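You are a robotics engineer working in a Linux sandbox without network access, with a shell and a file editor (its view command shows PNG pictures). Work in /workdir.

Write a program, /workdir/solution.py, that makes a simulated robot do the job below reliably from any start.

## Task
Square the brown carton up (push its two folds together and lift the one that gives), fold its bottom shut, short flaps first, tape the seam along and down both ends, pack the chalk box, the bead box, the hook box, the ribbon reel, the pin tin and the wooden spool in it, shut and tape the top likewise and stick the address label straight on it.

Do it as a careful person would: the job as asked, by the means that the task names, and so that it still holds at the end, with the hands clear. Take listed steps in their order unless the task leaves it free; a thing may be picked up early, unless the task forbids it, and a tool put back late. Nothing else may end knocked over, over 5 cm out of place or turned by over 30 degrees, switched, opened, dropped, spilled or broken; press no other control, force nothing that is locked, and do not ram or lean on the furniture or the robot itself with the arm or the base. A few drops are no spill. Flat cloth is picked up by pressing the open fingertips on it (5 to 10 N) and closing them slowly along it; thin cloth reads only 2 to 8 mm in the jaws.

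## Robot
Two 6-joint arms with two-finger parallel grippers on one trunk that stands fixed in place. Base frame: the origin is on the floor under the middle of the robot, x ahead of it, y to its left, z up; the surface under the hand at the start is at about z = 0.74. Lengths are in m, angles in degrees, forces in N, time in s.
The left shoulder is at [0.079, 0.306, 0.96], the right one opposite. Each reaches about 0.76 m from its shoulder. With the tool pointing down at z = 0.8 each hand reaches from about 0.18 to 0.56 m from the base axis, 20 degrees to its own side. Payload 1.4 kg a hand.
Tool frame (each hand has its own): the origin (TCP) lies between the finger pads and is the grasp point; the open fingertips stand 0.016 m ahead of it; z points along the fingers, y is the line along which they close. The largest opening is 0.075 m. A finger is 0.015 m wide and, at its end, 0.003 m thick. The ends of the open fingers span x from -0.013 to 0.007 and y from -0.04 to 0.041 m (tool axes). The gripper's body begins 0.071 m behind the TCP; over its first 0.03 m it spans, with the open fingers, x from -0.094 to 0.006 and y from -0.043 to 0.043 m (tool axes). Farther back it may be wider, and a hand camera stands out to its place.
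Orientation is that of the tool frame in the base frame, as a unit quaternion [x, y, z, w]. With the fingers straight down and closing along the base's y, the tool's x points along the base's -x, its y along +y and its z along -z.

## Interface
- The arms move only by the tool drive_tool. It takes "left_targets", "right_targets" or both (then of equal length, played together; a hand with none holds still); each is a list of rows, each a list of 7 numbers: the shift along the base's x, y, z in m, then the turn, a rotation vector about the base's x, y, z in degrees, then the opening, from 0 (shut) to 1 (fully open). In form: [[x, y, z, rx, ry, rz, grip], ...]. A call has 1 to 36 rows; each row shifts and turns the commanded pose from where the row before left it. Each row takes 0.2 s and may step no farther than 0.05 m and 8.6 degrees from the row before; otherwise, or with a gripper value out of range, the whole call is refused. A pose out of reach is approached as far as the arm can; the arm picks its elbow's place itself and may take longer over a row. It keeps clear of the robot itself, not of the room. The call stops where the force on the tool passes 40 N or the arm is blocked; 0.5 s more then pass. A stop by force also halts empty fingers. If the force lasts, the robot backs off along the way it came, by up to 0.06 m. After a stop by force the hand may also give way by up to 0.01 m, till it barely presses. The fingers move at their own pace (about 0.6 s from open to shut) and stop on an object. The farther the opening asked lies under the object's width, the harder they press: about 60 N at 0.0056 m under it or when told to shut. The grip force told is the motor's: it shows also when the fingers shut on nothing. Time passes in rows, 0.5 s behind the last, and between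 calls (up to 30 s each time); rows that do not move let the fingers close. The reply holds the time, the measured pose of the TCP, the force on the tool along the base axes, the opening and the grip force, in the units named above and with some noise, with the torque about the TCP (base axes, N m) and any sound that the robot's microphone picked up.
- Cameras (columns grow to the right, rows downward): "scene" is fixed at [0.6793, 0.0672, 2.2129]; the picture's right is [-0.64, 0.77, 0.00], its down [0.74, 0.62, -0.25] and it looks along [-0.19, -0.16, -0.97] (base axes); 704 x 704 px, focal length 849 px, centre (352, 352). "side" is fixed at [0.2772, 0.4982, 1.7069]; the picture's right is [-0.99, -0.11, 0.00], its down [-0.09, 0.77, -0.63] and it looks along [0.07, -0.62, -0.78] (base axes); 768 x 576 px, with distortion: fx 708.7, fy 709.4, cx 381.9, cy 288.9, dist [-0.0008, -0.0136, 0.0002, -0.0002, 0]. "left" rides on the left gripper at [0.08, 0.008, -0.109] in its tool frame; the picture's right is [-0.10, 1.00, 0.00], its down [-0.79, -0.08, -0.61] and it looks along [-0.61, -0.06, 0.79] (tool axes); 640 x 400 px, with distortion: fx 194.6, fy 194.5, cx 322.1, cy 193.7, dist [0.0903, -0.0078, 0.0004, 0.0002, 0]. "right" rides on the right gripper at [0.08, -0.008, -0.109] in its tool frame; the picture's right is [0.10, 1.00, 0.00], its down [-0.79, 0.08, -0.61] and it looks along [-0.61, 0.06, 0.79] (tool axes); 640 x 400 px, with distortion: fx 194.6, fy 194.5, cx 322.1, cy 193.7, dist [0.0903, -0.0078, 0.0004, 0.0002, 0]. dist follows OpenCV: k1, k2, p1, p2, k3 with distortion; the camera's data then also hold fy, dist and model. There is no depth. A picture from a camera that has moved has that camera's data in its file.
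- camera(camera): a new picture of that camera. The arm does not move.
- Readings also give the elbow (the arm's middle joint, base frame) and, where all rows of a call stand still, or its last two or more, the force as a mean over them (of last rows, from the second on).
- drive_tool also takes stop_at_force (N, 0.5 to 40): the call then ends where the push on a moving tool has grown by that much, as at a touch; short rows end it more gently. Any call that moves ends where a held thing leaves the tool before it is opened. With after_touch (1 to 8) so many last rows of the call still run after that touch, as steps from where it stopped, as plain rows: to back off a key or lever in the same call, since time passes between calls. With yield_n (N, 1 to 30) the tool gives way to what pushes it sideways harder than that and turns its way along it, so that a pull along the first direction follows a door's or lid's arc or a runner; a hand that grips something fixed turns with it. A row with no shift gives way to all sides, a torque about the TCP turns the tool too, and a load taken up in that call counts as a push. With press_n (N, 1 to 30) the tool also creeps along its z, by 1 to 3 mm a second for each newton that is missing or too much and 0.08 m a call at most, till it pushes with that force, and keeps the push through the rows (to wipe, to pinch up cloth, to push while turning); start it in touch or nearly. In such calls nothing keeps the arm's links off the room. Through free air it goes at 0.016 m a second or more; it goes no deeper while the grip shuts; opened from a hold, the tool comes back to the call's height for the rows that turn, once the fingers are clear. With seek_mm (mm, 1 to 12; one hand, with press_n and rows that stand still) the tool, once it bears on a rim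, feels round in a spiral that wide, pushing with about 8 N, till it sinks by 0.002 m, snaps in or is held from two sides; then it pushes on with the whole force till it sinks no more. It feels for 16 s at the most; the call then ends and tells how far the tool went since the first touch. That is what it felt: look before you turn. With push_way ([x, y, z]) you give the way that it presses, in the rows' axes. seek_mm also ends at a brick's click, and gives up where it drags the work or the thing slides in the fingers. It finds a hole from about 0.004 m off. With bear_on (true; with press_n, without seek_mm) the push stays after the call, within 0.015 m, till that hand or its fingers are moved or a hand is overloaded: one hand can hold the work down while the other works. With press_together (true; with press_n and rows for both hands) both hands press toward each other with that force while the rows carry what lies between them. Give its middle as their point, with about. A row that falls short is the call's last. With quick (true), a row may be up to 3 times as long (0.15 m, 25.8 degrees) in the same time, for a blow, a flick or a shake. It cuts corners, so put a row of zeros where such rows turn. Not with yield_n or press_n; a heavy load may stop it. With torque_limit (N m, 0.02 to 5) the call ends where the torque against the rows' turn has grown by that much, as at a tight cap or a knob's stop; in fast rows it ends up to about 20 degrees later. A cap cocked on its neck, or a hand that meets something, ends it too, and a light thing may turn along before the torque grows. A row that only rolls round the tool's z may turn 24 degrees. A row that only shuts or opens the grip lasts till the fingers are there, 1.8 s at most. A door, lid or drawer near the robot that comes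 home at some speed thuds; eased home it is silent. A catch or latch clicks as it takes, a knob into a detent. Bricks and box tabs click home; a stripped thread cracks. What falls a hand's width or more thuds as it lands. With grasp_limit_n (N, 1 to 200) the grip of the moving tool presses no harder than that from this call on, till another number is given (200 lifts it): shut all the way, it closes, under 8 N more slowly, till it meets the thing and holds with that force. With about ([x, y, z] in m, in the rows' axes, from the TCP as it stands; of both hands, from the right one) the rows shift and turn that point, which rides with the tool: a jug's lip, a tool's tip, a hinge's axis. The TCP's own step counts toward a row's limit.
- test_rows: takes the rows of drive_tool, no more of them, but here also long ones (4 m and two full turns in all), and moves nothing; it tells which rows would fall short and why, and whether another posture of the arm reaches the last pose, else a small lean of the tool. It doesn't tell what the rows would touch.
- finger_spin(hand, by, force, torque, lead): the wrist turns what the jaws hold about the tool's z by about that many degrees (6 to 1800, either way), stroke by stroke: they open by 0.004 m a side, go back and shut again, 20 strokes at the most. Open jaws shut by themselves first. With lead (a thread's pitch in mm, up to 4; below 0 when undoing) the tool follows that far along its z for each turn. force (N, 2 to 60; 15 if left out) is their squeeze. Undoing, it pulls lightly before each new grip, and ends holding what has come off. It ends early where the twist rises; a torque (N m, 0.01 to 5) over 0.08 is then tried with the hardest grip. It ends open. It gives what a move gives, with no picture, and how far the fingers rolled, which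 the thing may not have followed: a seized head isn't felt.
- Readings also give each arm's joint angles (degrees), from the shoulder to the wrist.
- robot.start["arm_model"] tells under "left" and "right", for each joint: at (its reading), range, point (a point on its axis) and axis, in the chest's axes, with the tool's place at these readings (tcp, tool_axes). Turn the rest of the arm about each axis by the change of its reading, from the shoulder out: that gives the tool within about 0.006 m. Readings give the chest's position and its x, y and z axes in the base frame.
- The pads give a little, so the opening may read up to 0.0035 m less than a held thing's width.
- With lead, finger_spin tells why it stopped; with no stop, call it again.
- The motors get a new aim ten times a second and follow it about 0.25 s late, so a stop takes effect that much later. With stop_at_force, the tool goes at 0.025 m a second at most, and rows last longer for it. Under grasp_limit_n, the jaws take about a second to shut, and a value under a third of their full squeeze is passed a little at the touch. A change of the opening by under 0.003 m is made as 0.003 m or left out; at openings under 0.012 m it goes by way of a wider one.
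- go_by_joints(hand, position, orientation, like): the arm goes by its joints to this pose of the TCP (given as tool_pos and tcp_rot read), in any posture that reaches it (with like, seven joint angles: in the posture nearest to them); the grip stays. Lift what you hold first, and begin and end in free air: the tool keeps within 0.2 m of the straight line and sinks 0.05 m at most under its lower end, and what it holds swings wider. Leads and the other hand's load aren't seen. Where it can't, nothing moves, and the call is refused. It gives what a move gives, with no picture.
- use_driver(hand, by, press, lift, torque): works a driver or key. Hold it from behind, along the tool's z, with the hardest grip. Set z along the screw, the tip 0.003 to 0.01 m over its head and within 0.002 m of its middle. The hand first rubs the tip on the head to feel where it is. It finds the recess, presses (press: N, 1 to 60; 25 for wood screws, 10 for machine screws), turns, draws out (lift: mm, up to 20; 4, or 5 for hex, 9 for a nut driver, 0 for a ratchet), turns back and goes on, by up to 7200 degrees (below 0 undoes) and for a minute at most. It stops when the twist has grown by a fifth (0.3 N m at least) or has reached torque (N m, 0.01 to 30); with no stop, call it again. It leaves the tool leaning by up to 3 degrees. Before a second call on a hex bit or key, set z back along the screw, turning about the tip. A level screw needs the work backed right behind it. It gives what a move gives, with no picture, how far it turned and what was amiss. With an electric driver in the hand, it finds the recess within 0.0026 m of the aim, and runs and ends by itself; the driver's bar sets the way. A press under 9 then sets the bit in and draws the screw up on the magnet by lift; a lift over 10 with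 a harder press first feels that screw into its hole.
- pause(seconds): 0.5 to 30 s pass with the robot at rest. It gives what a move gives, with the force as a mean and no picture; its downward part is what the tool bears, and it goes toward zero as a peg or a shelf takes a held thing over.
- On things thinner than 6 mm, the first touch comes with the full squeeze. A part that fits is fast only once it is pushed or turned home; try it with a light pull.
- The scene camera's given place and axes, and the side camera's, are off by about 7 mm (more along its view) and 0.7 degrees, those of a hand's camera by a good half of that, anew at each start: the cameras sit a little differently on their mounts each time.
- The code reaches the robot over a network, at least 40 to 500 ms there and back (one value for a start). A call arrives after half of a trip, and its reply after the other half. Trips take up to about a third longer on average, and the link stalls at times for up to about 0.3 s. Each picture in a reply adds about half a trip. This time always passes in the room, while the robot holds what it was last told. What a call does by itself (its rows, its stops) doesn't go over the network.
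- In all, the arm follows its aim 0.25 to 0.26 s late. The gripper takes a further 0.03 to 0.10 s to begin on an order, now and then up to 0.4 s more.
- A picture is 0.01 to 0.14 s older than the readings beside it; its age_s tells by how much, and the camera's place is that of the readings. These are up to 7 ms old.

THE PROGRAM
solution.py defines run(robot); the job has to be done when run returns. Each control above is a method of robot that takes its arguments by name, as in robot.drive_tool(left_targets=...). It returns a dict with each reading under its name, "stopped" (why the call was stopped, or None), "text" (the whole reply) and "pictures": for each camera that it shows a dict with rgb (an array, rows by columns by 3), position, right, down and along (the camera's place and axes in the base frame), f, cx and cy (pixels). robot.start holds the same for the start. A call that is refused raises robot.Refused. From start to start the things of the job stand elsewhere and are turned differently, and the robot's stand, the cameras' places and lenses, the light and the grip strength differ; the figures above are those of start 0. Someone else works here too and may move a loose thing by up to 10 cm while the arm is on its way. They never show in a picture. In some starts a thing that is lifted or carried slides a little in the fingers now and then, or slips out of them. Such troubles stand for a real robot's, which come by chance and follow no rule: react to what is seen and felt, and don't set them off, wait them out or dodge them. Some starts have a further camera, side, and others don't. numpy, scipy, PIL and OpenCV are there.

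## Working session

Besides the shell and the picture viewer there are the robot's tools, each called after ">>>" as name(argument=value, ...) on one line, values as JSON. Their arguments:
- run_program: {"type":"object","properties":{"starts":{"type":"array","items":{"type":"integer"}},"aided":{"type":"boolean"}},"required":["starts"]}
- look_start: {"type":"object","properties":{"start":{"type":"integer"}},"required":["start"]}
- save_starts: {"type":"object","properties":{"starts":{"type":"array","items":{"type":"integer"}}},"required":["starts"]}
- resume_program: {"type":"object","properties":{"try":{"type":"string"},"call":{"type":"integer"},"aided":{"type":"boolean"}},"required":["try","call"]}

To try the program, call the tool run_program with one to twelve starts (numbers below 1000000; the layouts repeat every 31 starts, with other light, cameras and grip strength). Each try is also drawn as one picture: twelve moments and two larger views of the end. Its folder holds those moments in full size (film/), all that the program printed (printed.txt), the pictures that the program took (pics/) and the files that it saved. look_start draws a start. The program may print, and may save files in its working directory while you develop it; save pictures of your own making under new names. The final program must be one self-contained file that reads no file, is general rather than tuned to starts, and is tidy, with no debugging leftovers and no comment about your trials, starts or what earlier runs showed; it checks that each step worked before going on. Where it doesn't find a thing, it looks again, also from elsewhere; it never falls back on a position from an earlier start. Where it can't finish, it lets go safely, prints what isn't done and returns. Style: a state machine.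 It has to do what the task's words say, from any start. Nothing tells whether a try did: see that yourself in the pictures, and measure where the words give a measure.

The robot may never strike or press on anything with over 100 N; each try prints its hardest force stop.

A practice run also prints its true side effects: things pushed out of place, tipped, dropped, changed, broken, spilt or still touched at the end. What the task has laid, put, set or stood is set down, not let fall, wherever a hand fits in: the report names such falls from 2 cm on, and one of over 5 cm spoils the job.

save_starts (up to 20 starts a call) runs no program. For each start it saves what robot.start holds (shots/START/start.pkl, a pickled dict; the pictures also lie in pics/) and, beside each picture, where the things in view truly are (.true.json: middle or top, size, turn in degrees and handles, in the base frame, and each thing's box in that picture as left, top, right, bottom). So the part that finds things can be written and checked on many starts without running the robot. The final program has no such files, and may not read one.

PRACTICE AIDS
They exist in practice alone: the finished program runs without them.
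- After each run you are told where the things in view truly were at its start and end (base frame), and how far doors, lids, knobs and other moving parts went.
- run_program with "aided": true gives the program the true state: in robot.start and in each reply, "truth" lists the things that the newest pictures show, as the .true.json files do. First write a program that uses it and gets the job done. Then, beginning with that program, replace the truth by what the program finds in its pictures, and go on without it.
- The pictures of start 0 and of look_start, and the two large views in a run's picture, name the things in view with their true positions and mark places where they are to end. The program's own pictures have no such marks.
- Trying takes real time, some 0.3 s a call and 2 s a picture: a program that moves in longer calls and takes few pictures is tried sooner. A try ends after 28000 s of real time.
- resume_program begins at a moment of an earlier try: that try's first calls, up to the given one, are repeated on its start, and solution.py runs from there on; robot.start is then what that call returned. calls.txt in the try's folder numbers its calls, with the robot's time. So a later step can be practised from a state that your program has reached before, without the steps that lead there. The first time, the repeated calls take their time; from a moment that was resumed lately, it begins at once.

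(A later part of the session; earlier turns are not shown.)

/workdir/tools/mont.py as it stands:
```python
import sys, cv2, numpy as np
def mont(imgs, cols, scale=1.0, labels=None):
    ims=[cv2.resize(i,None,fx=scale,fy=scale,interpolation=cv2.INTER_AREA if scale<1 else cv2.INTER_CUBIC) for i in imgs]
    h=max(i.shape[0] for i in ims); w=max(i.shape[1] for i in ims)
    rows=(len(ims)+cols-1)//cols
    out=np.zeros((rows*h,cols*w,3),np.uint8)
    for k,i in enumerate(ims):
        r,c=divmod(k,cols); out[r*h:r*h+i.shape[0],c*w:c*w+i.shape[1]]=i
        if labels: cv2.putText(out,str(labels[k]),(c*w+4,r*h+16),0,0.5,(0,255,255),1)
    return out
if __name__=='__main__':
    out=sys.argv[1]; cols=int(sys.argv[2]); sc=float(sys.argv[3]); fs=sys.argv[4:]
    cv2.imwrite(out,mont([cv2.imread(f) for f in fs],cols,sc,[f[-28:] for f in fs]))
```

View /workdir/v/a.png

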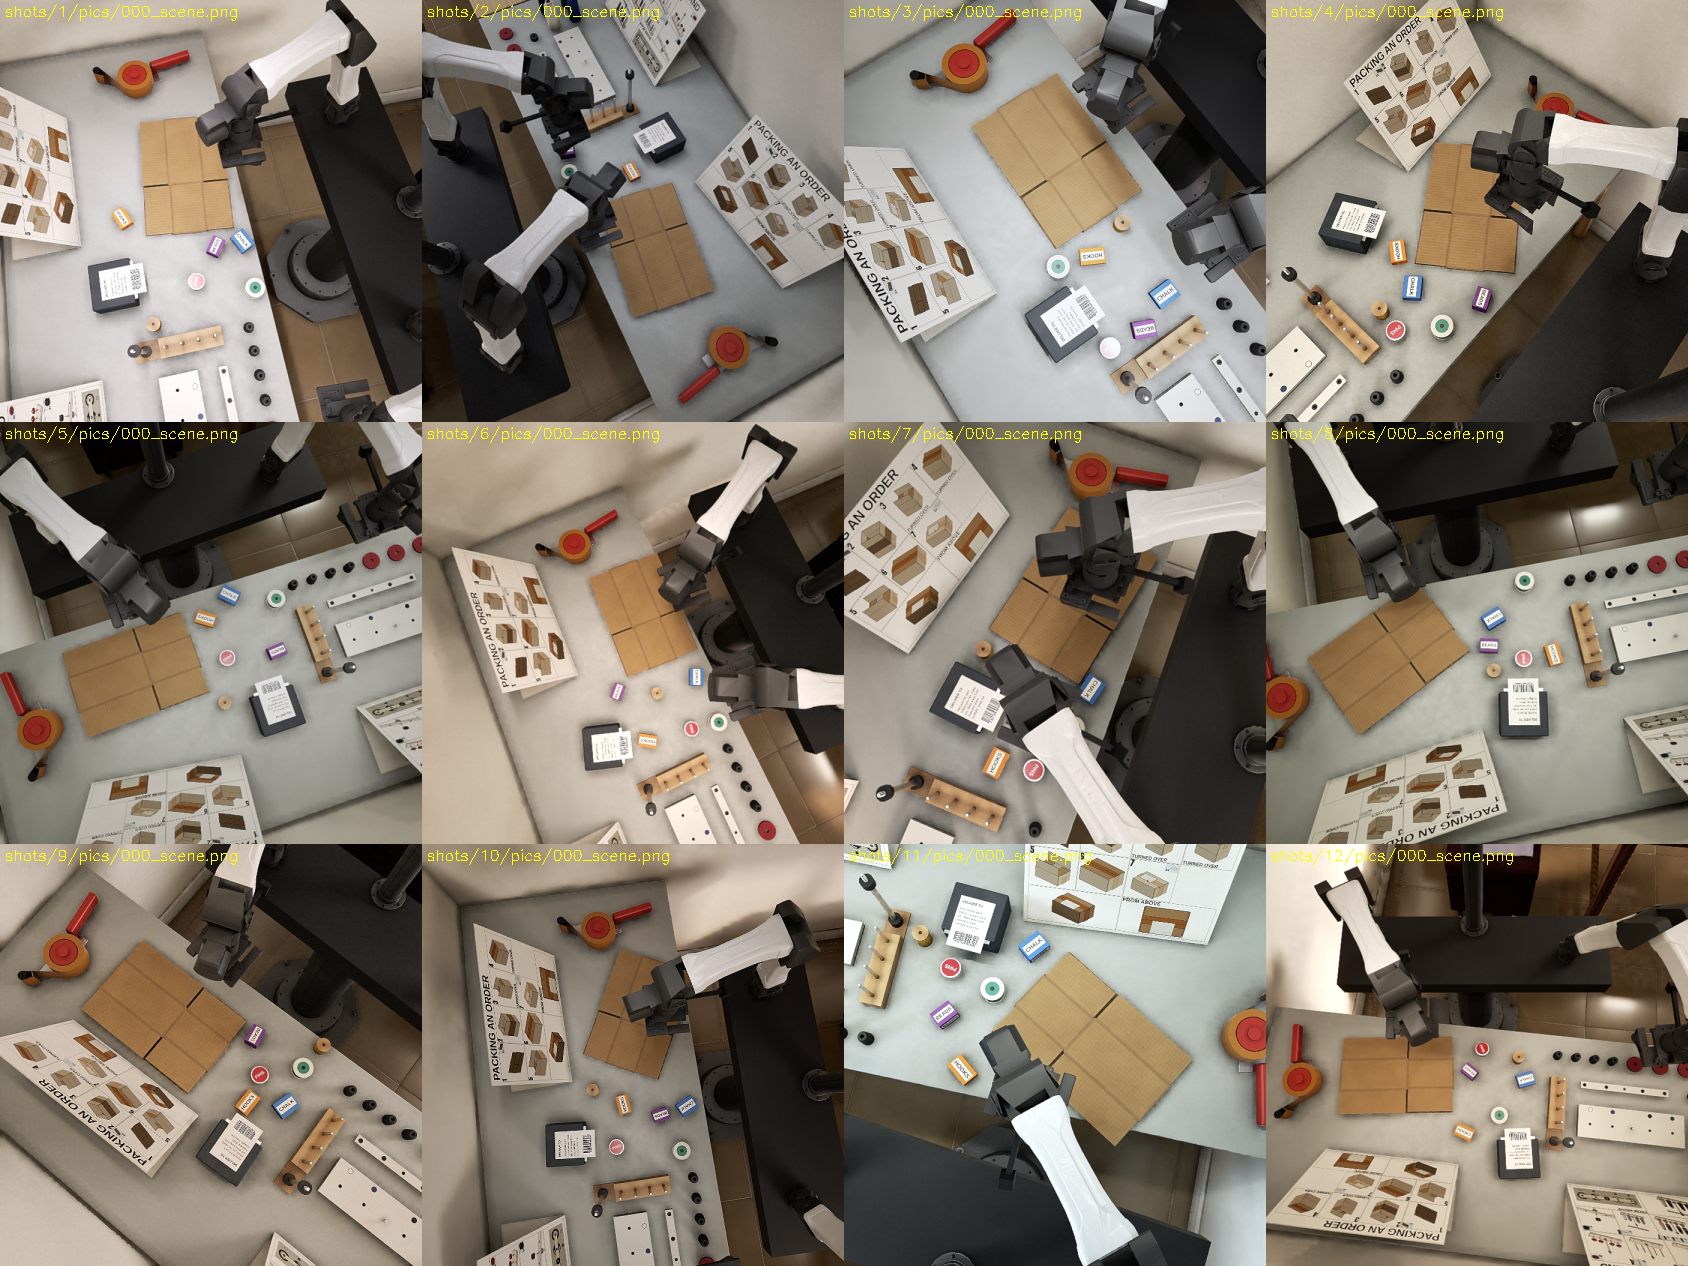

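View /workdir/v/b.png

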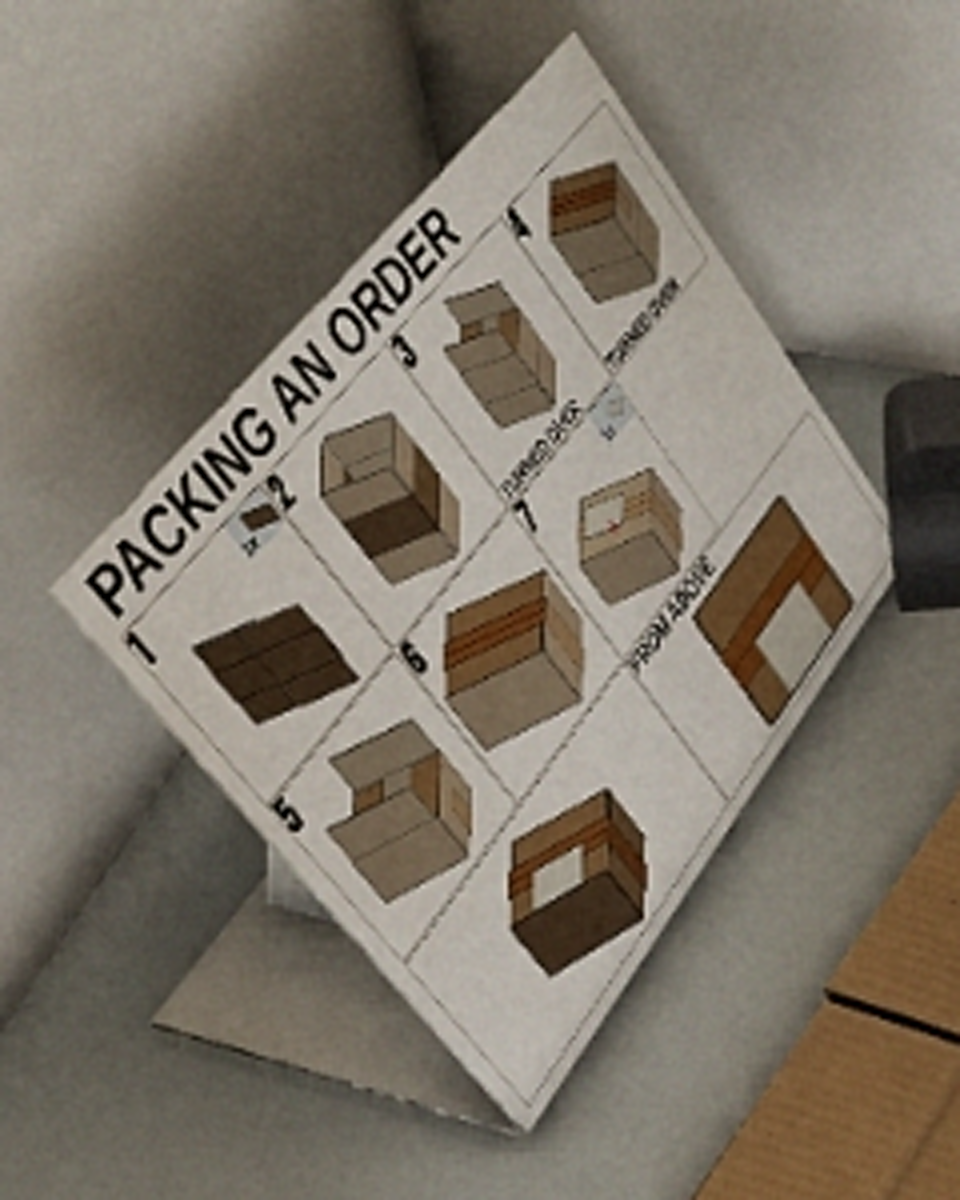

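```bash
cd /workdir; cat > tools/tab.py <<'E'
import json,pickle,glob,numpy as np
names=set()
for s in range(31):
    st=pickle.load(open(f'shots/{s}/start.pkl','rb'))
    T={}
    for f in glob.glob(f'shots/{s}/pics/*.true.json'):
        for t in json.load(open(f))['things']: T[t['name']]=t; names.add(t['name'])
    c=T.get('brown carton'); l=T.get('address label')
    print(s, 'side' in st['pictures'], 'carton',c and (c['centre'],c['size'],c['yaw']), 'label', l and (l['centre'],l['yaw']), 'L',st['left_tool_pos'],'R',st['right_tool_pos'], 'cam',st['pictures']['scene']['position'], st['pictures']['scene']['f'])
    for n,t in T.items():
        if 'tape' in n or 'gun' in n: print('    ',t)
print(names)
E
python3 tools/tab.py
```

```text
0 True carton ([0.423, -0.264, 0.742], [0.22, 0.101, 0.004], -107.0) label ([0.65, -0.001, 0.815], -119.0) L [0.299, 0.3931, 0.9525] R [0.3141, -0.2396, 0.9553] cam [0.6793 0.0672 2.2129] 849.3
1 True carton ([0.524, -0.201, 0.742], [0.22, 0.101, 0.004], -98.0) label ([0.739, 0.013, 0.815], -92.0) L [0.2838, 0.4232, 0.9547] R [0.3428, -0.1959, 0.9758] cam [0.5648 0.2363 1.8979] 704.2
2 True carton ([0.518, -0.082, 0.742], [0.22, 0.101, 0.004], -93.0) label ([0.641, 0.16, 0.815], -82.0) L [0.3501, 0.1824, 0.9567] R [0.3224, -0.0915, 0.9556] cam [ 0.3753 -0.3306  1.7957] 582.2
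3 True carton ([0.465, -0.066, 0.742], [0.22, 0.101, 0.004], -91.0) label ([0.651, 0.18, 0.815], -91.0) L [0.3401, 0.2018, 0.9556] R [0.3161, -0.1109, 0.9556] cam [0.6619 0.1311 1.77  ] 733.8
4 True carton ([0.462, -0.152, 0.742], [0.22, 0.101, 0.004], -56.0) label ([0.665, 0.027, 0.815], -64.0) L [0.2764, 0.4362, 1.0065] R [0.288, -0.1694, 1.0131] cam [0.1213 0.2265 1.8692] 787.7
5 True carton ([0.447, -0.19, 0.742], [0.22, 0.101, 0.004], -91.0) label ([0.657, 0.072, 0.815], -93.0) L [0.2824, 0.4261, 0.9534] R [0.291, -0.1627, 1.0149] cam [ 0.5801 -0.0905  1.8436] 632.4
6 True carton None label ([0.687, 0.207, 0.815], -105.0) L [0.2876, 0.1686, 0.9945] R [0.3091, -0.1236, 0.9561] cam [0.5712 0.1    1.8005] 537.6
7 True carton ([0.423, -0.133, 0.742], [0.22, 0.101, 0.004], -100.0) label ([0.507, 0.119, 0.815], -94.0) L [0.32, 0.0942, 0.956] R [0.3026, -0.1407, 0.9881] cam [0.3165 0.1193 1.7458] 728.7
8 True carton ([0.489, -0.214, 0.742], [0.22, 0.101, 0.004], -65.0) label ([0.72, 0.041, 0.815], -102.0) L [0.2859, 0.4219, 1.0076] R [0.3454, -0.1912, 0.9559] cam [ 0.7308 -0.0699  1.8484] 673.7
9 True carton ([0.542, -0.178, 0.742], [0.22, 0.101, 0.004], -88.0) label ([0.678, 0.103, 0.815], -85.0) L [0.2782, 0.4392, 0.9549] R [0.3548, -0.1723, 0.9561] cam [0.7177 0.0469 1.8289] 701.8
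10 True carton ([0.452, -0.231, 0.742], [0.22, 0.101, 0.004], -116.0) label ([0.655, 0.078, 0.815], -94.0) L [0.2915, 0.4178, 0.954] R [0.3254, -0.2237, 0.9772] cam [ 0.4735 -0.019   1.8727] 594.9
11 True carton ([0.495, -0.043, 0.742], [0.22, 0.101, 0.004], -114.0) label ([0.619, 0.213, 0.815], -87.0) L [0.2343, 0.4894, 0.9812] R [0.2698, -0.0425, 0.9557] cam [ 0.2626 -0.0816  1.8199] 828.3
12 True carton ([0.429, -0.177, 0.742], [0.22, 0.101, 0.004], -89.0) label ([0.661, 0.133, 0.815], -88.0) L [0.3541, 0.4845, 0.9543] R [0.3017, -0.1423, 1.0106] cam [0.6205 0.0212 1.8336] 563.3
13 True carton ([0.478, -0.051, 0.742], [0.22, 0.101, 0.004], -93.0) label ([0.649, 0.136, 0.815], -81.0) L [0.3558, 0.2457, 0.9557] R [0.2682, -0.0499, 0.9558] cam [ 0.2113 -0.2691  1.6937] 630.5
14 True carton ([0.514, -0.075, 0.742], [0.22, 0.101, 0.004], -82.0) label ([0.716, 0.092, 0.815], -84.0) L [0.254, 0.4659, 1.0198] R [0.3211, -0.0949, 0.9557] cam [0.1681 0.2841 2.1476] 960.1
15 True carton ([0.347, -0.28, 0.742], [0.22, 0.101, 0.004], -114.0) label ([0.594, -0.018, 0.815], -96.0) L [0.3071, 0.3745, 0.9535] R [0.3522, -0.3826, 0.9557] cam [0.021  0.2284 2.1638] 967.1
16 True carton ([0.431, -0.122, 0.742], [0.22, 0.101, 0.004], -86.0) label ([0.594, 0.14, 0.815], -86.0) L [0.3124, 0.1186, 0.9558] R [0.3049, -0.1371, 0.9556] cam [0.6005 0.107  2.1598] 858.1
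17 True carton ([0.498, -0.207, 0.742], [0.22, 0.101, 0.004], -97.0) label ([0.755, 0.067, 0.815], -95.0) L [0.2842, 0.4292, 0.9999] R [0.3205, -0.2302, 1.0086] cam [0.2966 0.182  1.8292] 849.6
18 True carton ([0.494, -0.138, 0.742], [0.22, 0.101, 0.004], -66.0) label ([0.641, 0.184, 0.815], -79.0) L [0.3504, 0.1833, 0.9559] R [0.2608, -0.0784, 1.0099] cam [-0.0573 -0.2324  2.0905] 967.1
19 True carton ([0.406, -0.128, 0.742], [0.22, 0.101, 0.004], -87.0) label ([0.575, 0.129, 0.815], -87.0) L [0.308, 0.1327, 0.9797] R [0.3759, -0.191, 0.9559] cam [ 0.2681 -0.1955  1.7762] 698.1
20 True carton ([0.434, -0.304, 0.742], [0.22, 0.101, 0.004], -83.0) label ([0.571, 0.02, 0.815], -90.0) L [0.2723, 0.0305, 0.9557] R [0.2582, -0.2982, 1.0116] cam [ 0.6231 -0.2101  1.7796] 725.7
21 True carton ([0.502, -0.206, 0.742], [0.22, 0.101, 0.004], -112.0) label ([0.681, 0.094, 0.815], -77.0) L [0.2832, 0.4278, 0.954] R [0.3655, -0.2068, 0.9557] cam [ 0.6858 -0.2364  1.8164] 667.7
22 True carton ([0.388, -0.175, 0.742], [0.22, 0.101, 0.004], -74.0) label ([0.577, 0.097, 0.815], -84.0) L [0.2832, 0.429, 0.9556] R [0.3293, -0.2174, 0.9554] cam [-0.0079  0.0873  1.7751] 965.1
23 True carton ([0.438, -0.199, 0.742], [0.22, 0.101, 0.004], -82.0) label ([0.579, 0.086, 0.815], -91.0) L [0.2878, 0.4206, 0.9551] R [0.2919, -0.1613, 1.0039] cam [ 0.5299 -0.0719  1.8539] 649.7
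24 True carton None label ([0.707, 0.122, 0.815], -127.0) L [0.3455, 0.193, 0.9554] R [0.3268, -0.0774, 0.9561] cam [0.7709 0.0229 1.7742] 559.1
25 True carton ([0.489, -0.055, 0.742], [0.22, 0.101, 0.004], -66.0) label ([0.632, 0.291, 0.815], -55.0) L [0.2845, 0.1768, 1.0227] R [0.3253, -0.0743, 0.9562] cam [0.3376 0.1965 1.7253] 696.9
26 True carton ([0.514, -0.123, 0.742], [0.22, 0.101, 0.004], -71.0) label ([0.646, 0.175, 0.815], -88.0) L [0.32, 0.0962, 0.9557] R [0.3157, -0.1082, 0.9559] cam [ 0.6298 -0.0816  2.114 ] 966.2
27 True carton ([0.375, -0.284, 0.742], [0.22, 0.101, 0.004], -80.0) label ([0.486, -0.062, 0.815], -85.0) L [0.3062, 0.3804, 0.9532] R [0.2888, -0.2698, 0.9552] cam [0.1623 0.0644 1.9003] 717.6
28 True carton ([0.476, -0.207, 0.742], [0.22, 0.101, 0.004], -66.0) label ([0.676, 0.03, 0.815], -79.0) L [0.2923, 0.4151, 1.0149] R [0.2894, -0.1656, 1.0169] cam [0.2665 0.1416 1.8389] 534.4
29 True carton ([0.469, -0.207, 0.742], [0.22, 0.101, 0.004], -95.0) label ([0.668, 0.028, 0.815], -95.0) L [0.2885, 0.4181, 0.953] R [0.3362, -0.2063, 0.9555] cam [ 0.6522 -0.0239  1.8882] 662.0
30 True carton ([0.396, 0.016, 0.742], [0.22, 0.101, 0.004], -75.0) label ([0.534, 0.233, 0.815], -78.0) L [0.3294, 0.2181, 0.9557] R [0.2681, -0.0568, 1.009] cam [0.1775 0.3096 1.7808] 625.5
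{'felt pad', 'thread guide bar', 'address label', 'brown carton back bottom flap', 'brown carton back wall', 'ribbon reel', 'brown carton front top flap', 'pin tin', 'bead box', 'brown carton back top flap', 'chalk box', 'brown carton left top flap', 'brown carton left wall', 'brown carton right bottom flap', 'rod block', 'brown carton front bottom flap', 'label feeder', 'brown carton', 'spool rod', 'brown carton inside', 'brown carton left bottom flap', 'cone holder', 'wooden spool', 'hook box'}
```

>>> look_start(start=3)

```text
time_s: 0.0
left_tool_pos: [0.3401, 0.2018, 0.9556]
left_tcp_rot: [0.002, 1.0, 0.003, 0.002]
left_force: [-0.3, 0.0, -0.9]
left_torque: [0.0, -0.01, 0.0]
left_grip_width: 0.075
left_grasp_force: 0.0
left_joint angles: [17.0, 14.7, 0.0, 93.5, 71.7, 90.3, 16.8]
left_elbow: [0.1429, 0.2753, 1.2149]
right_tool_pos: [0.3161, -0.1109, 0.9556]
right_tcp_rot: [-0.003, 1.0, -0.001, 0.003]
right_force: [-0.3, -0.2, -1.0]
right_torque: [0.02, 0.02, 0.01]
right_grip_width: 0.075
right_grasp_force: 0.1
right_joint angles: [32.4, 18.0, 0.0, 89.1, 72.6, 90.3, 32.0]
right_elbow: [0.1458, -0.2461, 1.2109]
chest position: [-0.0002, 0.0001, 0.9601]
chest axes: [[1.0, 0.0002, 0.0], [-0.0002, 1.0, 0.0], [0.0, 0.0, 1.0]]
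pictures: runs/003_start3/pics/000_scene.png, runs/003_start3/pics/000_right.png, runs/003_start3/pics/000_left.png, runs/003_start3/pics/000_side.png
```

View /workdir/runs/003_start3/pics/000_scene.png

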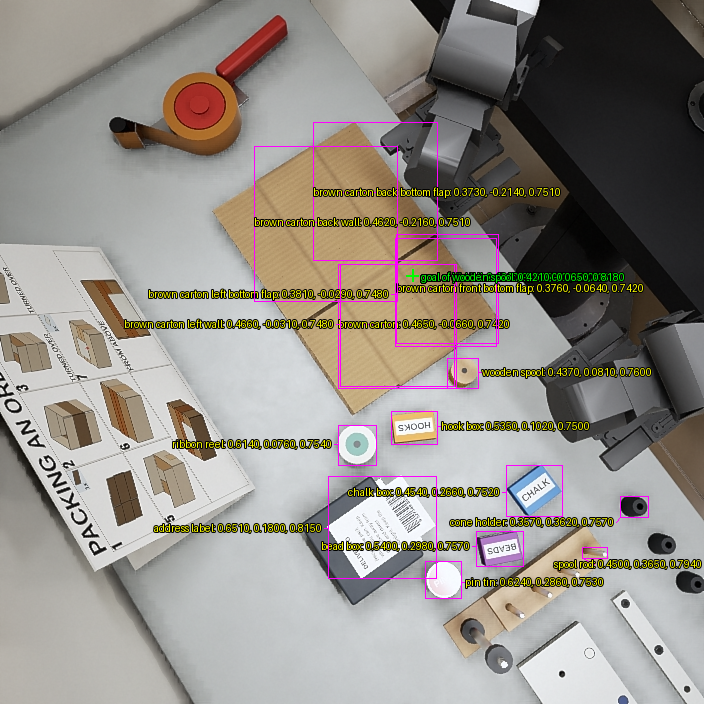

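```bash
cd /workdir; cat > tools/ortho.py <<'E'
import pickle, numpy as np, cv2, sys, json
sys.path.insert(0,'/workdir/tools')
from mont import mont
def project(pic,P):
    P=np.asarray(P,float); d=P-np.asarray(pic['position'])
    z=d@np.asarray(pic['along']); x=d@np.asarray(pic['right'])/z; y=d@np.asarray(pic['down'])/z
    if 'dist' in pic:
        k1,k2,p1,p2,k3=pic['dist']; r2=x*x+y*y; f=1+k1*r2+k2*r2*r2+k3*r2**3
        x,y=x*f+2*p1*x*y+p2*(r2+2*x*x), y*f+p1*(r2+2*y*y)+2*p2*x*y
        bad=(r2>6)|(z<=0.005); x=np.where(bad,1e3,x)
    return np.stack([pic['cx']+pic['f']*x,pic['cy']+pic.get('fy',pic['f'])*y],-1)
def ortho(pic,z=0.74,x=(0.1,1.0),y=(-0.85,0.5),res=0.002):
    xs=np.arange(x[1],x[0],-res); ys=np.arange(y[1],y[0],-res)
    X,Y=np.meshgrid(xs,ys,indexing='ij')
    uv=project(pic,np.stack([X,Y,np.full_like(X,z)],-1)).astype(np.float32)
    return cv2.remap(pic['rgb'],uv[...,0]-0.5,uv[...,1]-0.5,cv2.INTER_CUBIC)
def loadpic(path):
    p=json.load(open(path.replace('.png','.json'))); p['rgb']=cv2.imread(path)[...,::-1].copy()
    for k in ('position','right','down','along'): p[k]=np.array(p[k])
    return p
if __name__=='__main__':
    ims=[];lab=[]
    for s in map(int,sys.argv[2:]):
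        st=pickle.load(open(f'shots/{s}/start.pkl','rb'))
        o=ortho(st['pictures']['scene'],res=0.0025)[...,::-1].copy()
        for yy in (0.306,-0.306,0):
            cv2.circle(o,(int((0.5-yy)/0.0025),int((1.0-0.1)/0.0025)-3),4,(0,255,0),-1)
        for xx in (0.3,0.5,0.7): cv2.line(o,(0,int((1-xx)/0.0025)),(12,int((1-xx)/0.0025)),(0,255,0),1)
        ims.append(o); lab.append(s)
    cv2.imwrite(sys.argv[1],mont(ims,3,1,lab))
E
python3 tools/ortho.py v/a.png 0 1 2 3 4 5 6 7 8 9 10 11;python3 tools/ortho.py v/b.png 12 13 14 15 16 17 18 19 20 21 22 23; python3 tools/ortho.py v/c.png 24 25 26 27 28 29 30; grep -ho '{"name": "label feeder[^}]*}' shots/*/pics/*scene.true.json | head -5;  grep -ho '{"name": "brown carton [^}]*}' shots/3/pics/*scene.true.json
```

```text
{"name": "label feeder", "centre": [0.533, 0.117, 0.777], "size": [0.12, 0.118, 0.075], "yaw": -94.0, "tilt": 0, "foot_top_z": [0.74, 0.815], "box": [142, 399, 262, 520]}
{"name": "brown carton inside", "top": [0.421, -0.065, 0.818], "size": [0.208, 0.138], "yaw": -91.0}
{"name": "brown carton front bottom flap", "centre": [0.376, -0.064, 0.742], "handles": [[0.347, -0.027, 0.742]], "moves": "turns", "axis": [0.02, 1.0, 0.0], "pivot": [0.415, -0.065, 0.742], "now": 0.0, "shut_open": [90.0, 0.0], "box": [396, 234, 498, 343]}
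{"name": "brown carton left bottom flap", "centre": [0.381, -0.029, 0.748], "handles": [[0.351, -0.052, 0.749]], "moves": "turns", "axis": [-0.02, -1.0, 0.03], "pivot": [0.419, -0.03, 0.748], "now": 0.0, "shut_open": [90.0, 0.0], "box": [395, 238, 496, 346]}
{"name": "brown carton back bottom flap", "centre": [0.373, -0.214, 0.751], "handles": [[0.342, -0.248, 0.751]], "moves": "turns", "axis": [-0.02, -1.0, 0.0], "pivot": [0.411, -0.214, 0.751], "now": 0.0, "shut_open": [90.0, 0.0], "box": [313, 122, 437, 260]}
{"name": "brown carton left wall", "centre": [0.466, -0.031, 0.748], "moves": "turns", "axis": [-1.0, 0.02, 0.0], "pivot": [0.464, -0.106, 0.749], "now": 2.0, "shut_open": [90.0, 0.0], "box": [340, 264, 454, 386]}
{"name": "brown carton back wall", "centre": [0.462, -0.216, 0.751], "moves": "turns", "axis": [-1.0, 0.02, 0.0], "pivot": [0.459, -0.326, 0.749], "now": 178.0, "shut_open": [90.0, 0.0], "box": [254, 146, 397, 301]}
```

View /workdir/v/a.png

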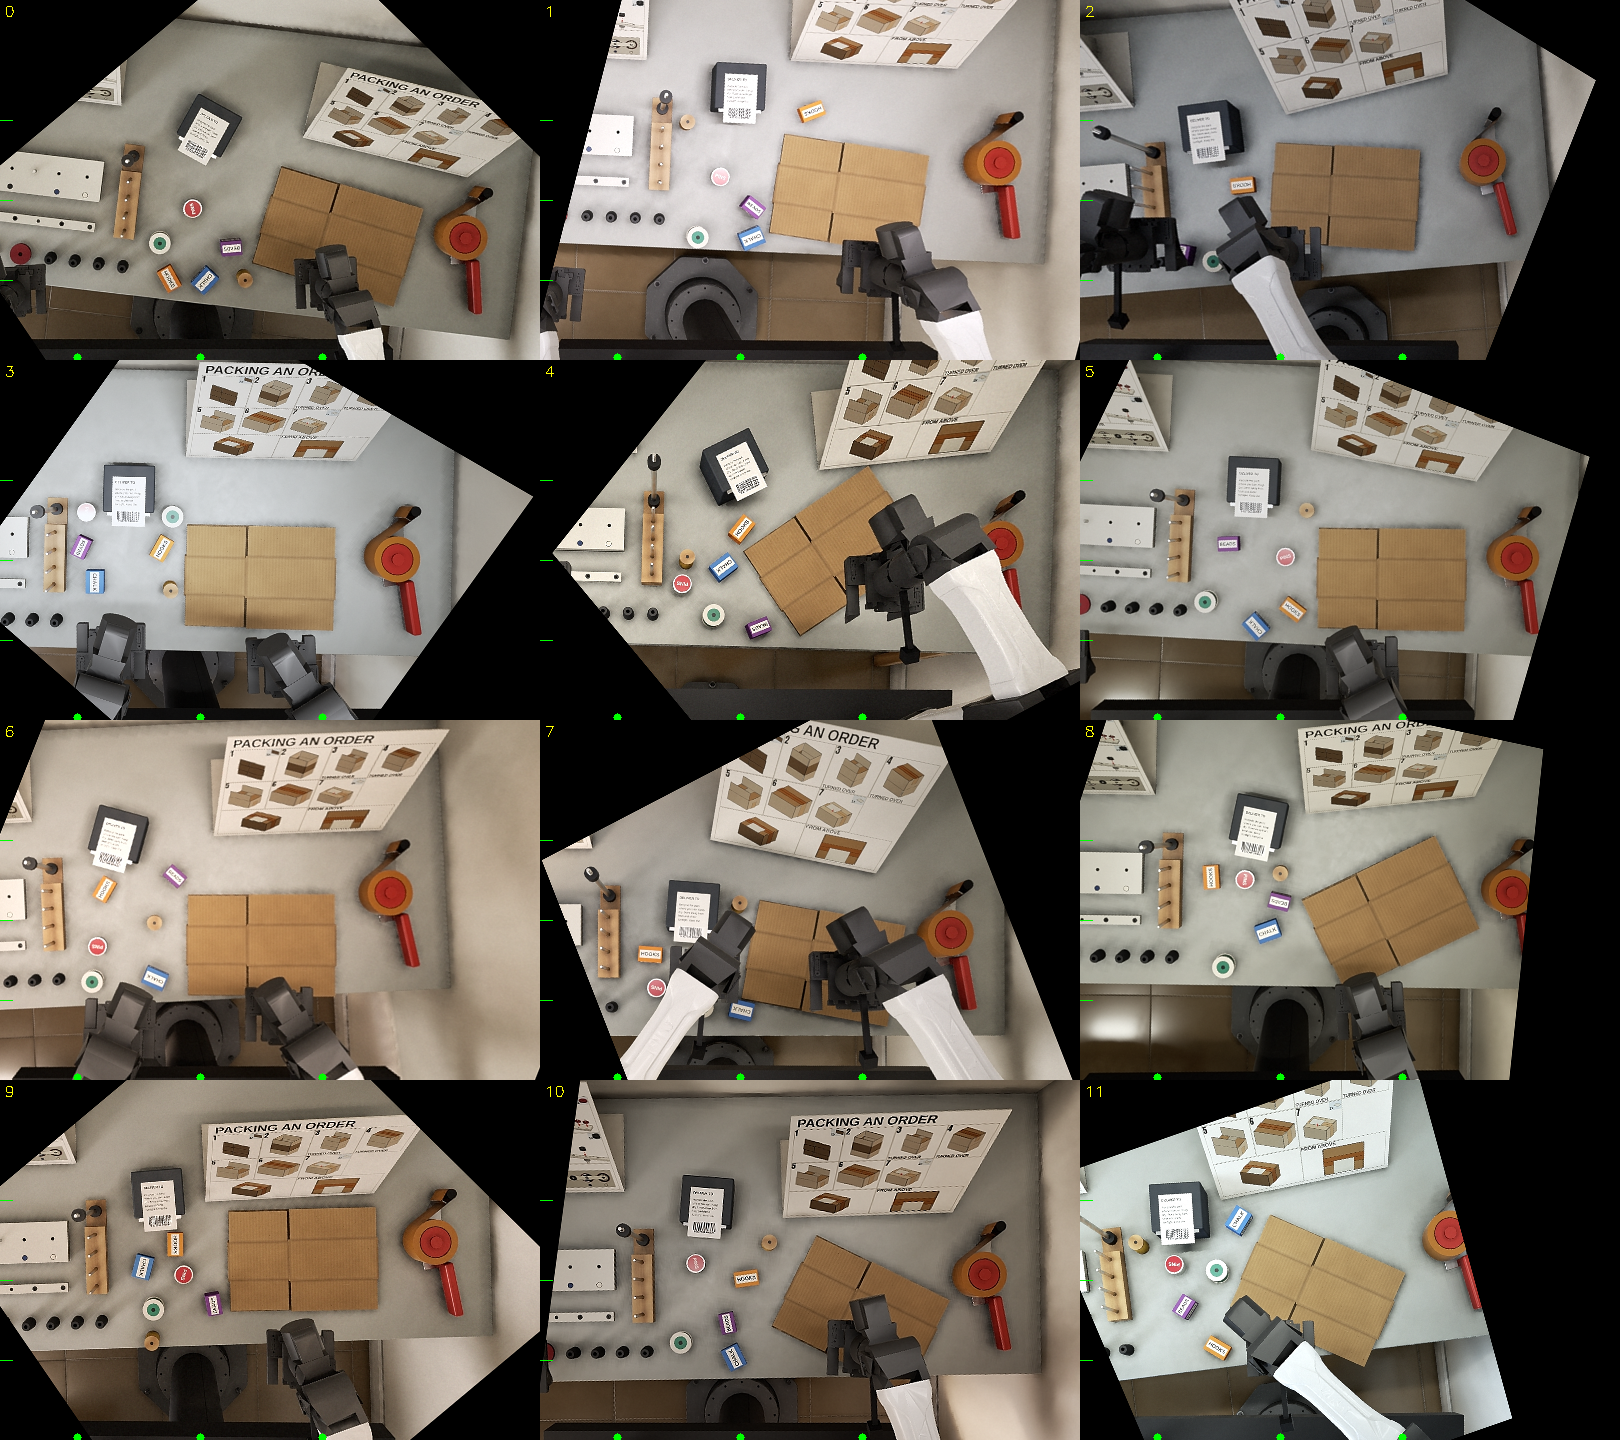

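View /workdir/v/b.png

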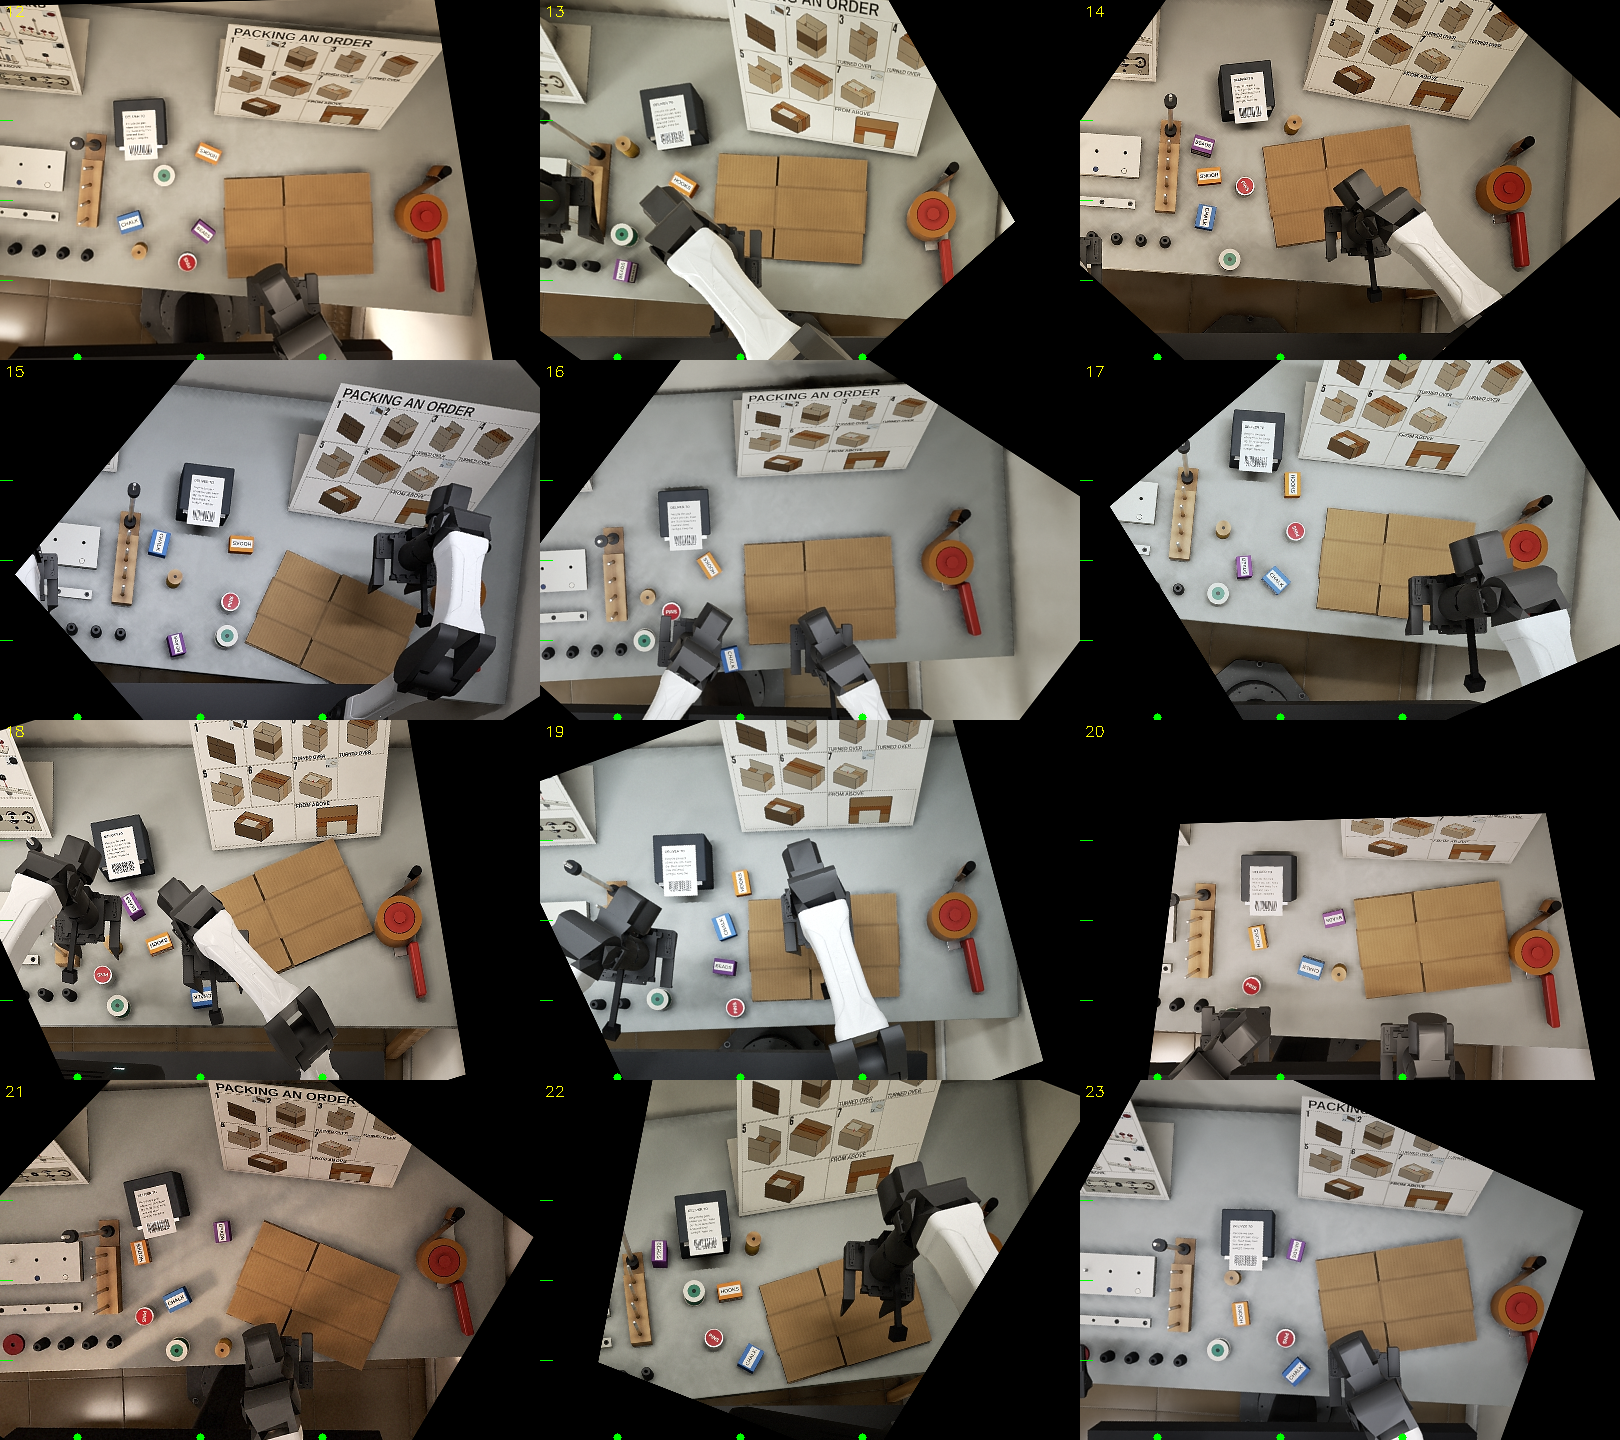

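View /workdir/v/c.png

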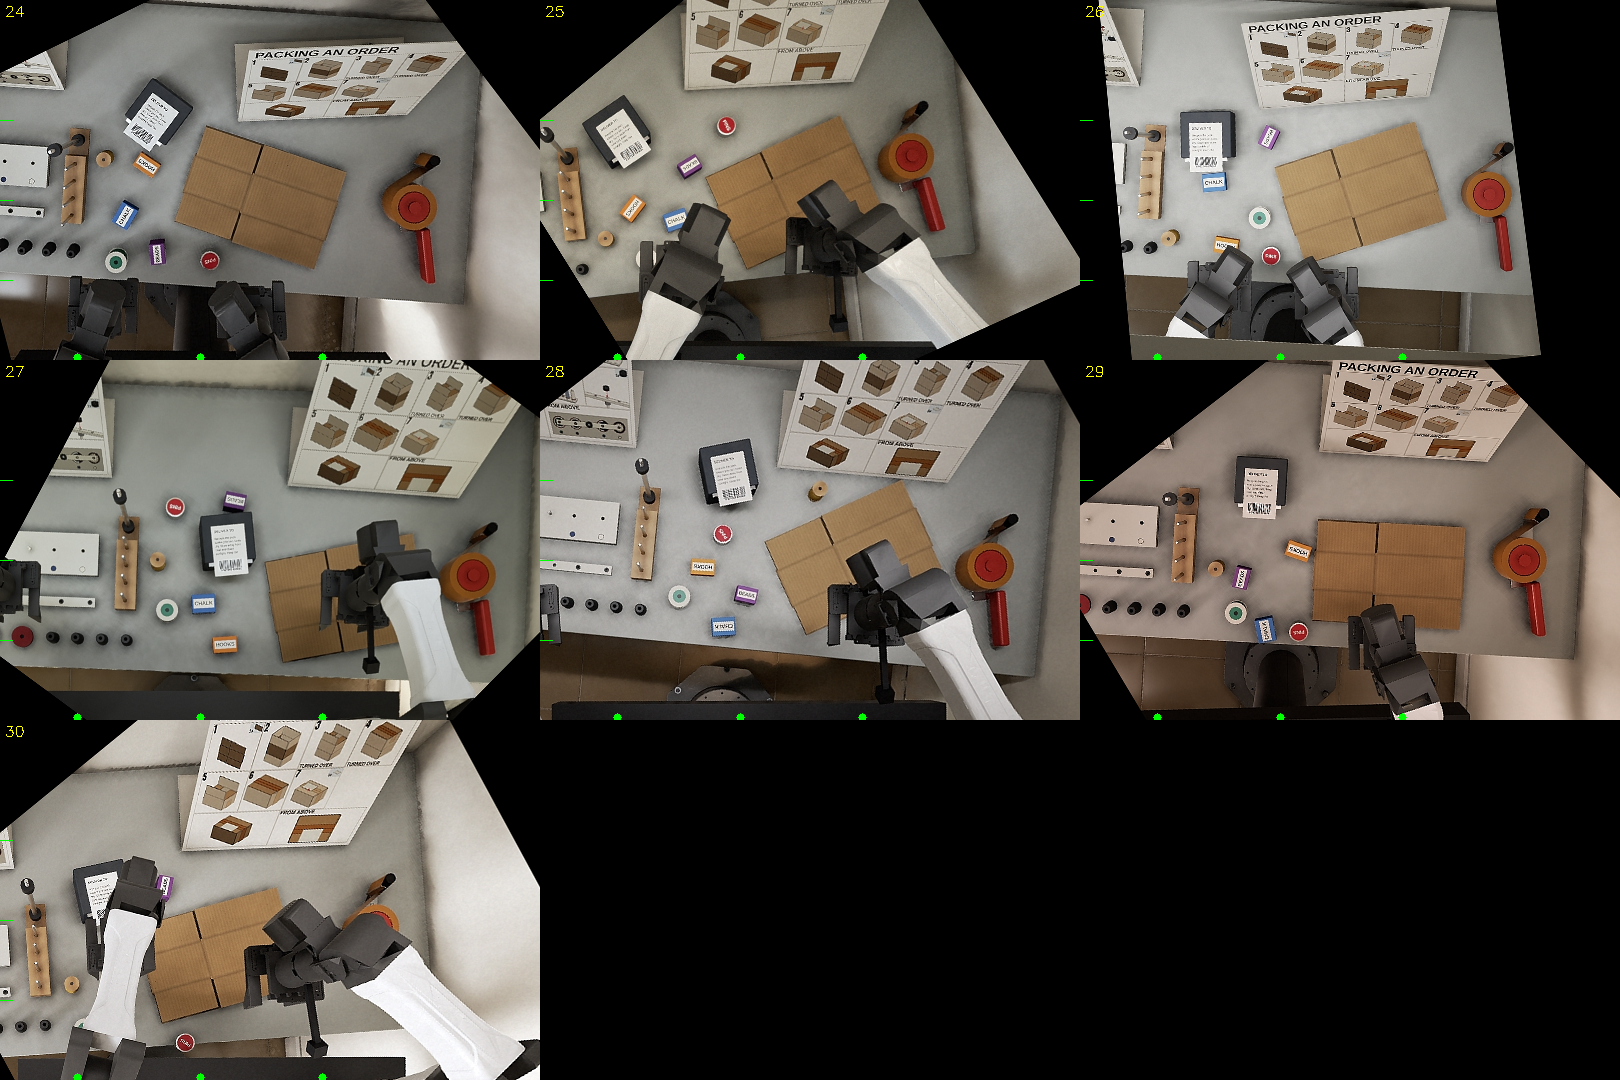

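```bash
cd /workdir; python3 - <<'E'
import pickle,numpy as np
from scipy.spatial.transform import Rotation as Rot
np.set_printoptions(precision=4,suppress=True)
for s in (0,3,11):
  st=pickle.load(open(f'shots/{s}/start.pkl','rb'))
  for h in ('left','right'):
    m=st['arm_model'][h]
    pts=np.array(m['point']);ax=np.array(m['axis']);at=np.array(m['at'])
    tcp=np.array(m['tcp']);R=np.array(m['tool_axes']).T
    ref=np.array([0,0,0,90,0,90,0.])
    for j in range(7):
        if j==2: continue
        a=ax[j]/np.linalg.norm(ax[j]); r=Rot.from_rotvec(a*np.radians(ref[j]-at[j])).as_matrix()
        p=pts[j].copy()
        pts[j+1:]=(pts[j+1:]-p)@r.T+p; ax[j+1:]=ax[j+1:]@r.T
        tcp=r@(tcp-p)+p;R=r@R
    print(s,h);print(np.hstack([pts,ax]));print(tcp,R.T.ravel())
  if s==3: break
E
cat > solution.py <<'E'
import numpy as np, os, sys, time
from scipy.spatial.transform import Rotation as Rot
def run(robot):
    print(os.getcwd(), os.listdir('.'), sys.path, os.path.exists('/workdir/tools'))
    print([a for a in dir(robot) if not a.startswith('_')])
    print(robot.start.get('truth'))
    t=time.time()
    r=robot.drive_tool(right_targets=[[0,-0.03,0,0,0,0,1]]*10)
    print(time.time()-t, r['text'], r.keys(), list(r['pictures']))
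    r=robot.drive_tool(right_targets=[[0.02,0,-0.005,0,0,0,1]]*8+[[0,0,0,0,0,0,1]]*3)
    print(time.time()-t, r['text'])
    r=robot.camera(camera='right')
    print(time.time()-t, r['text'], r.keys())
    print(r.get('truth'))
    r=robot.pause(seconds=1)
    print(time.time()-t, r['text'])
    r=robot.test_rows(right_targets=[[0.3,0,0,0,0,0,1]])
    print(time.time()-t, r)
    r=robot.camera(camera='scene')
    print(r.get('truth'))
    r=robot.camera(camera='side')
E
```

```text
0 left
[[ 0.06    0.3    -0.0409  0.      0.     -1.    ]
 [ 0.08    0.3     0.     -0.      1.      0.    ]
 [ 0.08    0.3     0.      0.      0.      0.    ]
 [ 0.08    0.2999  0.264  -0.      1.     -0.    ]
 [ 0.325   0.3     0.324  -0.      1.     -0.    ]
 [ 0.399   0.3001  0.3635  0.0001  0.      1.    ]
 [ 0.4343  0.3     0.324  -1.      0.0001  0.0001]]
[0.5653 0.3    0.28  ] [-0.0001 -0.     -1.     -0.      1.     -0.      1.     -0.0001 -0.0001]
0 right
[[ 0.06   -0.3    -0.0409  0.      0.      1.    ]
 [ 0.08   -0.2999  0.     -0.      1.      0.    ]
 [ 0.08   -0.2999  0.      0.      0.      0.    ]
 [ 0.08   -0.3     0.264  -0.      1.      0.    ]
 [ 0.325  -0.3     0.324  -0.      1.      0.    ]
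 [ 0.3991 -0.3     0.3635 -0.     -0.     -1.    ]
 [ 0.4343 -0.3     0.324   1.      0.     -0.    ]]
[ 0.5654 -0.3     0.28  ] [-0.      0.     -1.     -0.      1.     -0.0001  1.      0.     -0.    ]
3 left
[[ 0.06    0.3    -0.0409  0.      0.     -1.    ]
 [ 0.08    0.3     0.     -0.0001  1.      0.    ]
 [ 0.08    0.3     0.      0.      0.      0.    ]
 [ 0.08    0.3     0.264  -0.0001  1.      0.    ]
 [ 0.325   0.3     0.324  -0.0001  1.      0.    ]
 [ 0.399   0.3     0.3635  0.0001  0.      1.    ]
 [ 0.4343  0.3     0.324  -1.     -0.      0.0001]]
[0.5653 0.3    0.28  ] [-0.0001  0.0001 -1.     -0.      1.      0.0001  1.      0.     -0.0001]
3 right
[[ 0.06   -0.3    -0.0409  0.      0.      1.    ]
 [ 0.08   -0.3     0.      0.0001  1.      0.    ]
 [ 0.08   -0.3     0.      0.      0.      0.    ]
 [ 0.08   -0.3     0.264   0.0001  1.     -0.    ]
 [ 0.325  -0.3001  0.3239  0.0001  1.     -0.    ]
 [ 0.399  -0.3     0.3634 -0.     -0.0001 -1.    ]
 [ 0.4343 -0.3001  0.3239  1.     -0.0002 -0.    ]]
[ 0.5653 -0.3001  0.2799] [ 0.      0.     -1.      0.0001  1.      0.      1.     -0.0002 -0.    ]
```

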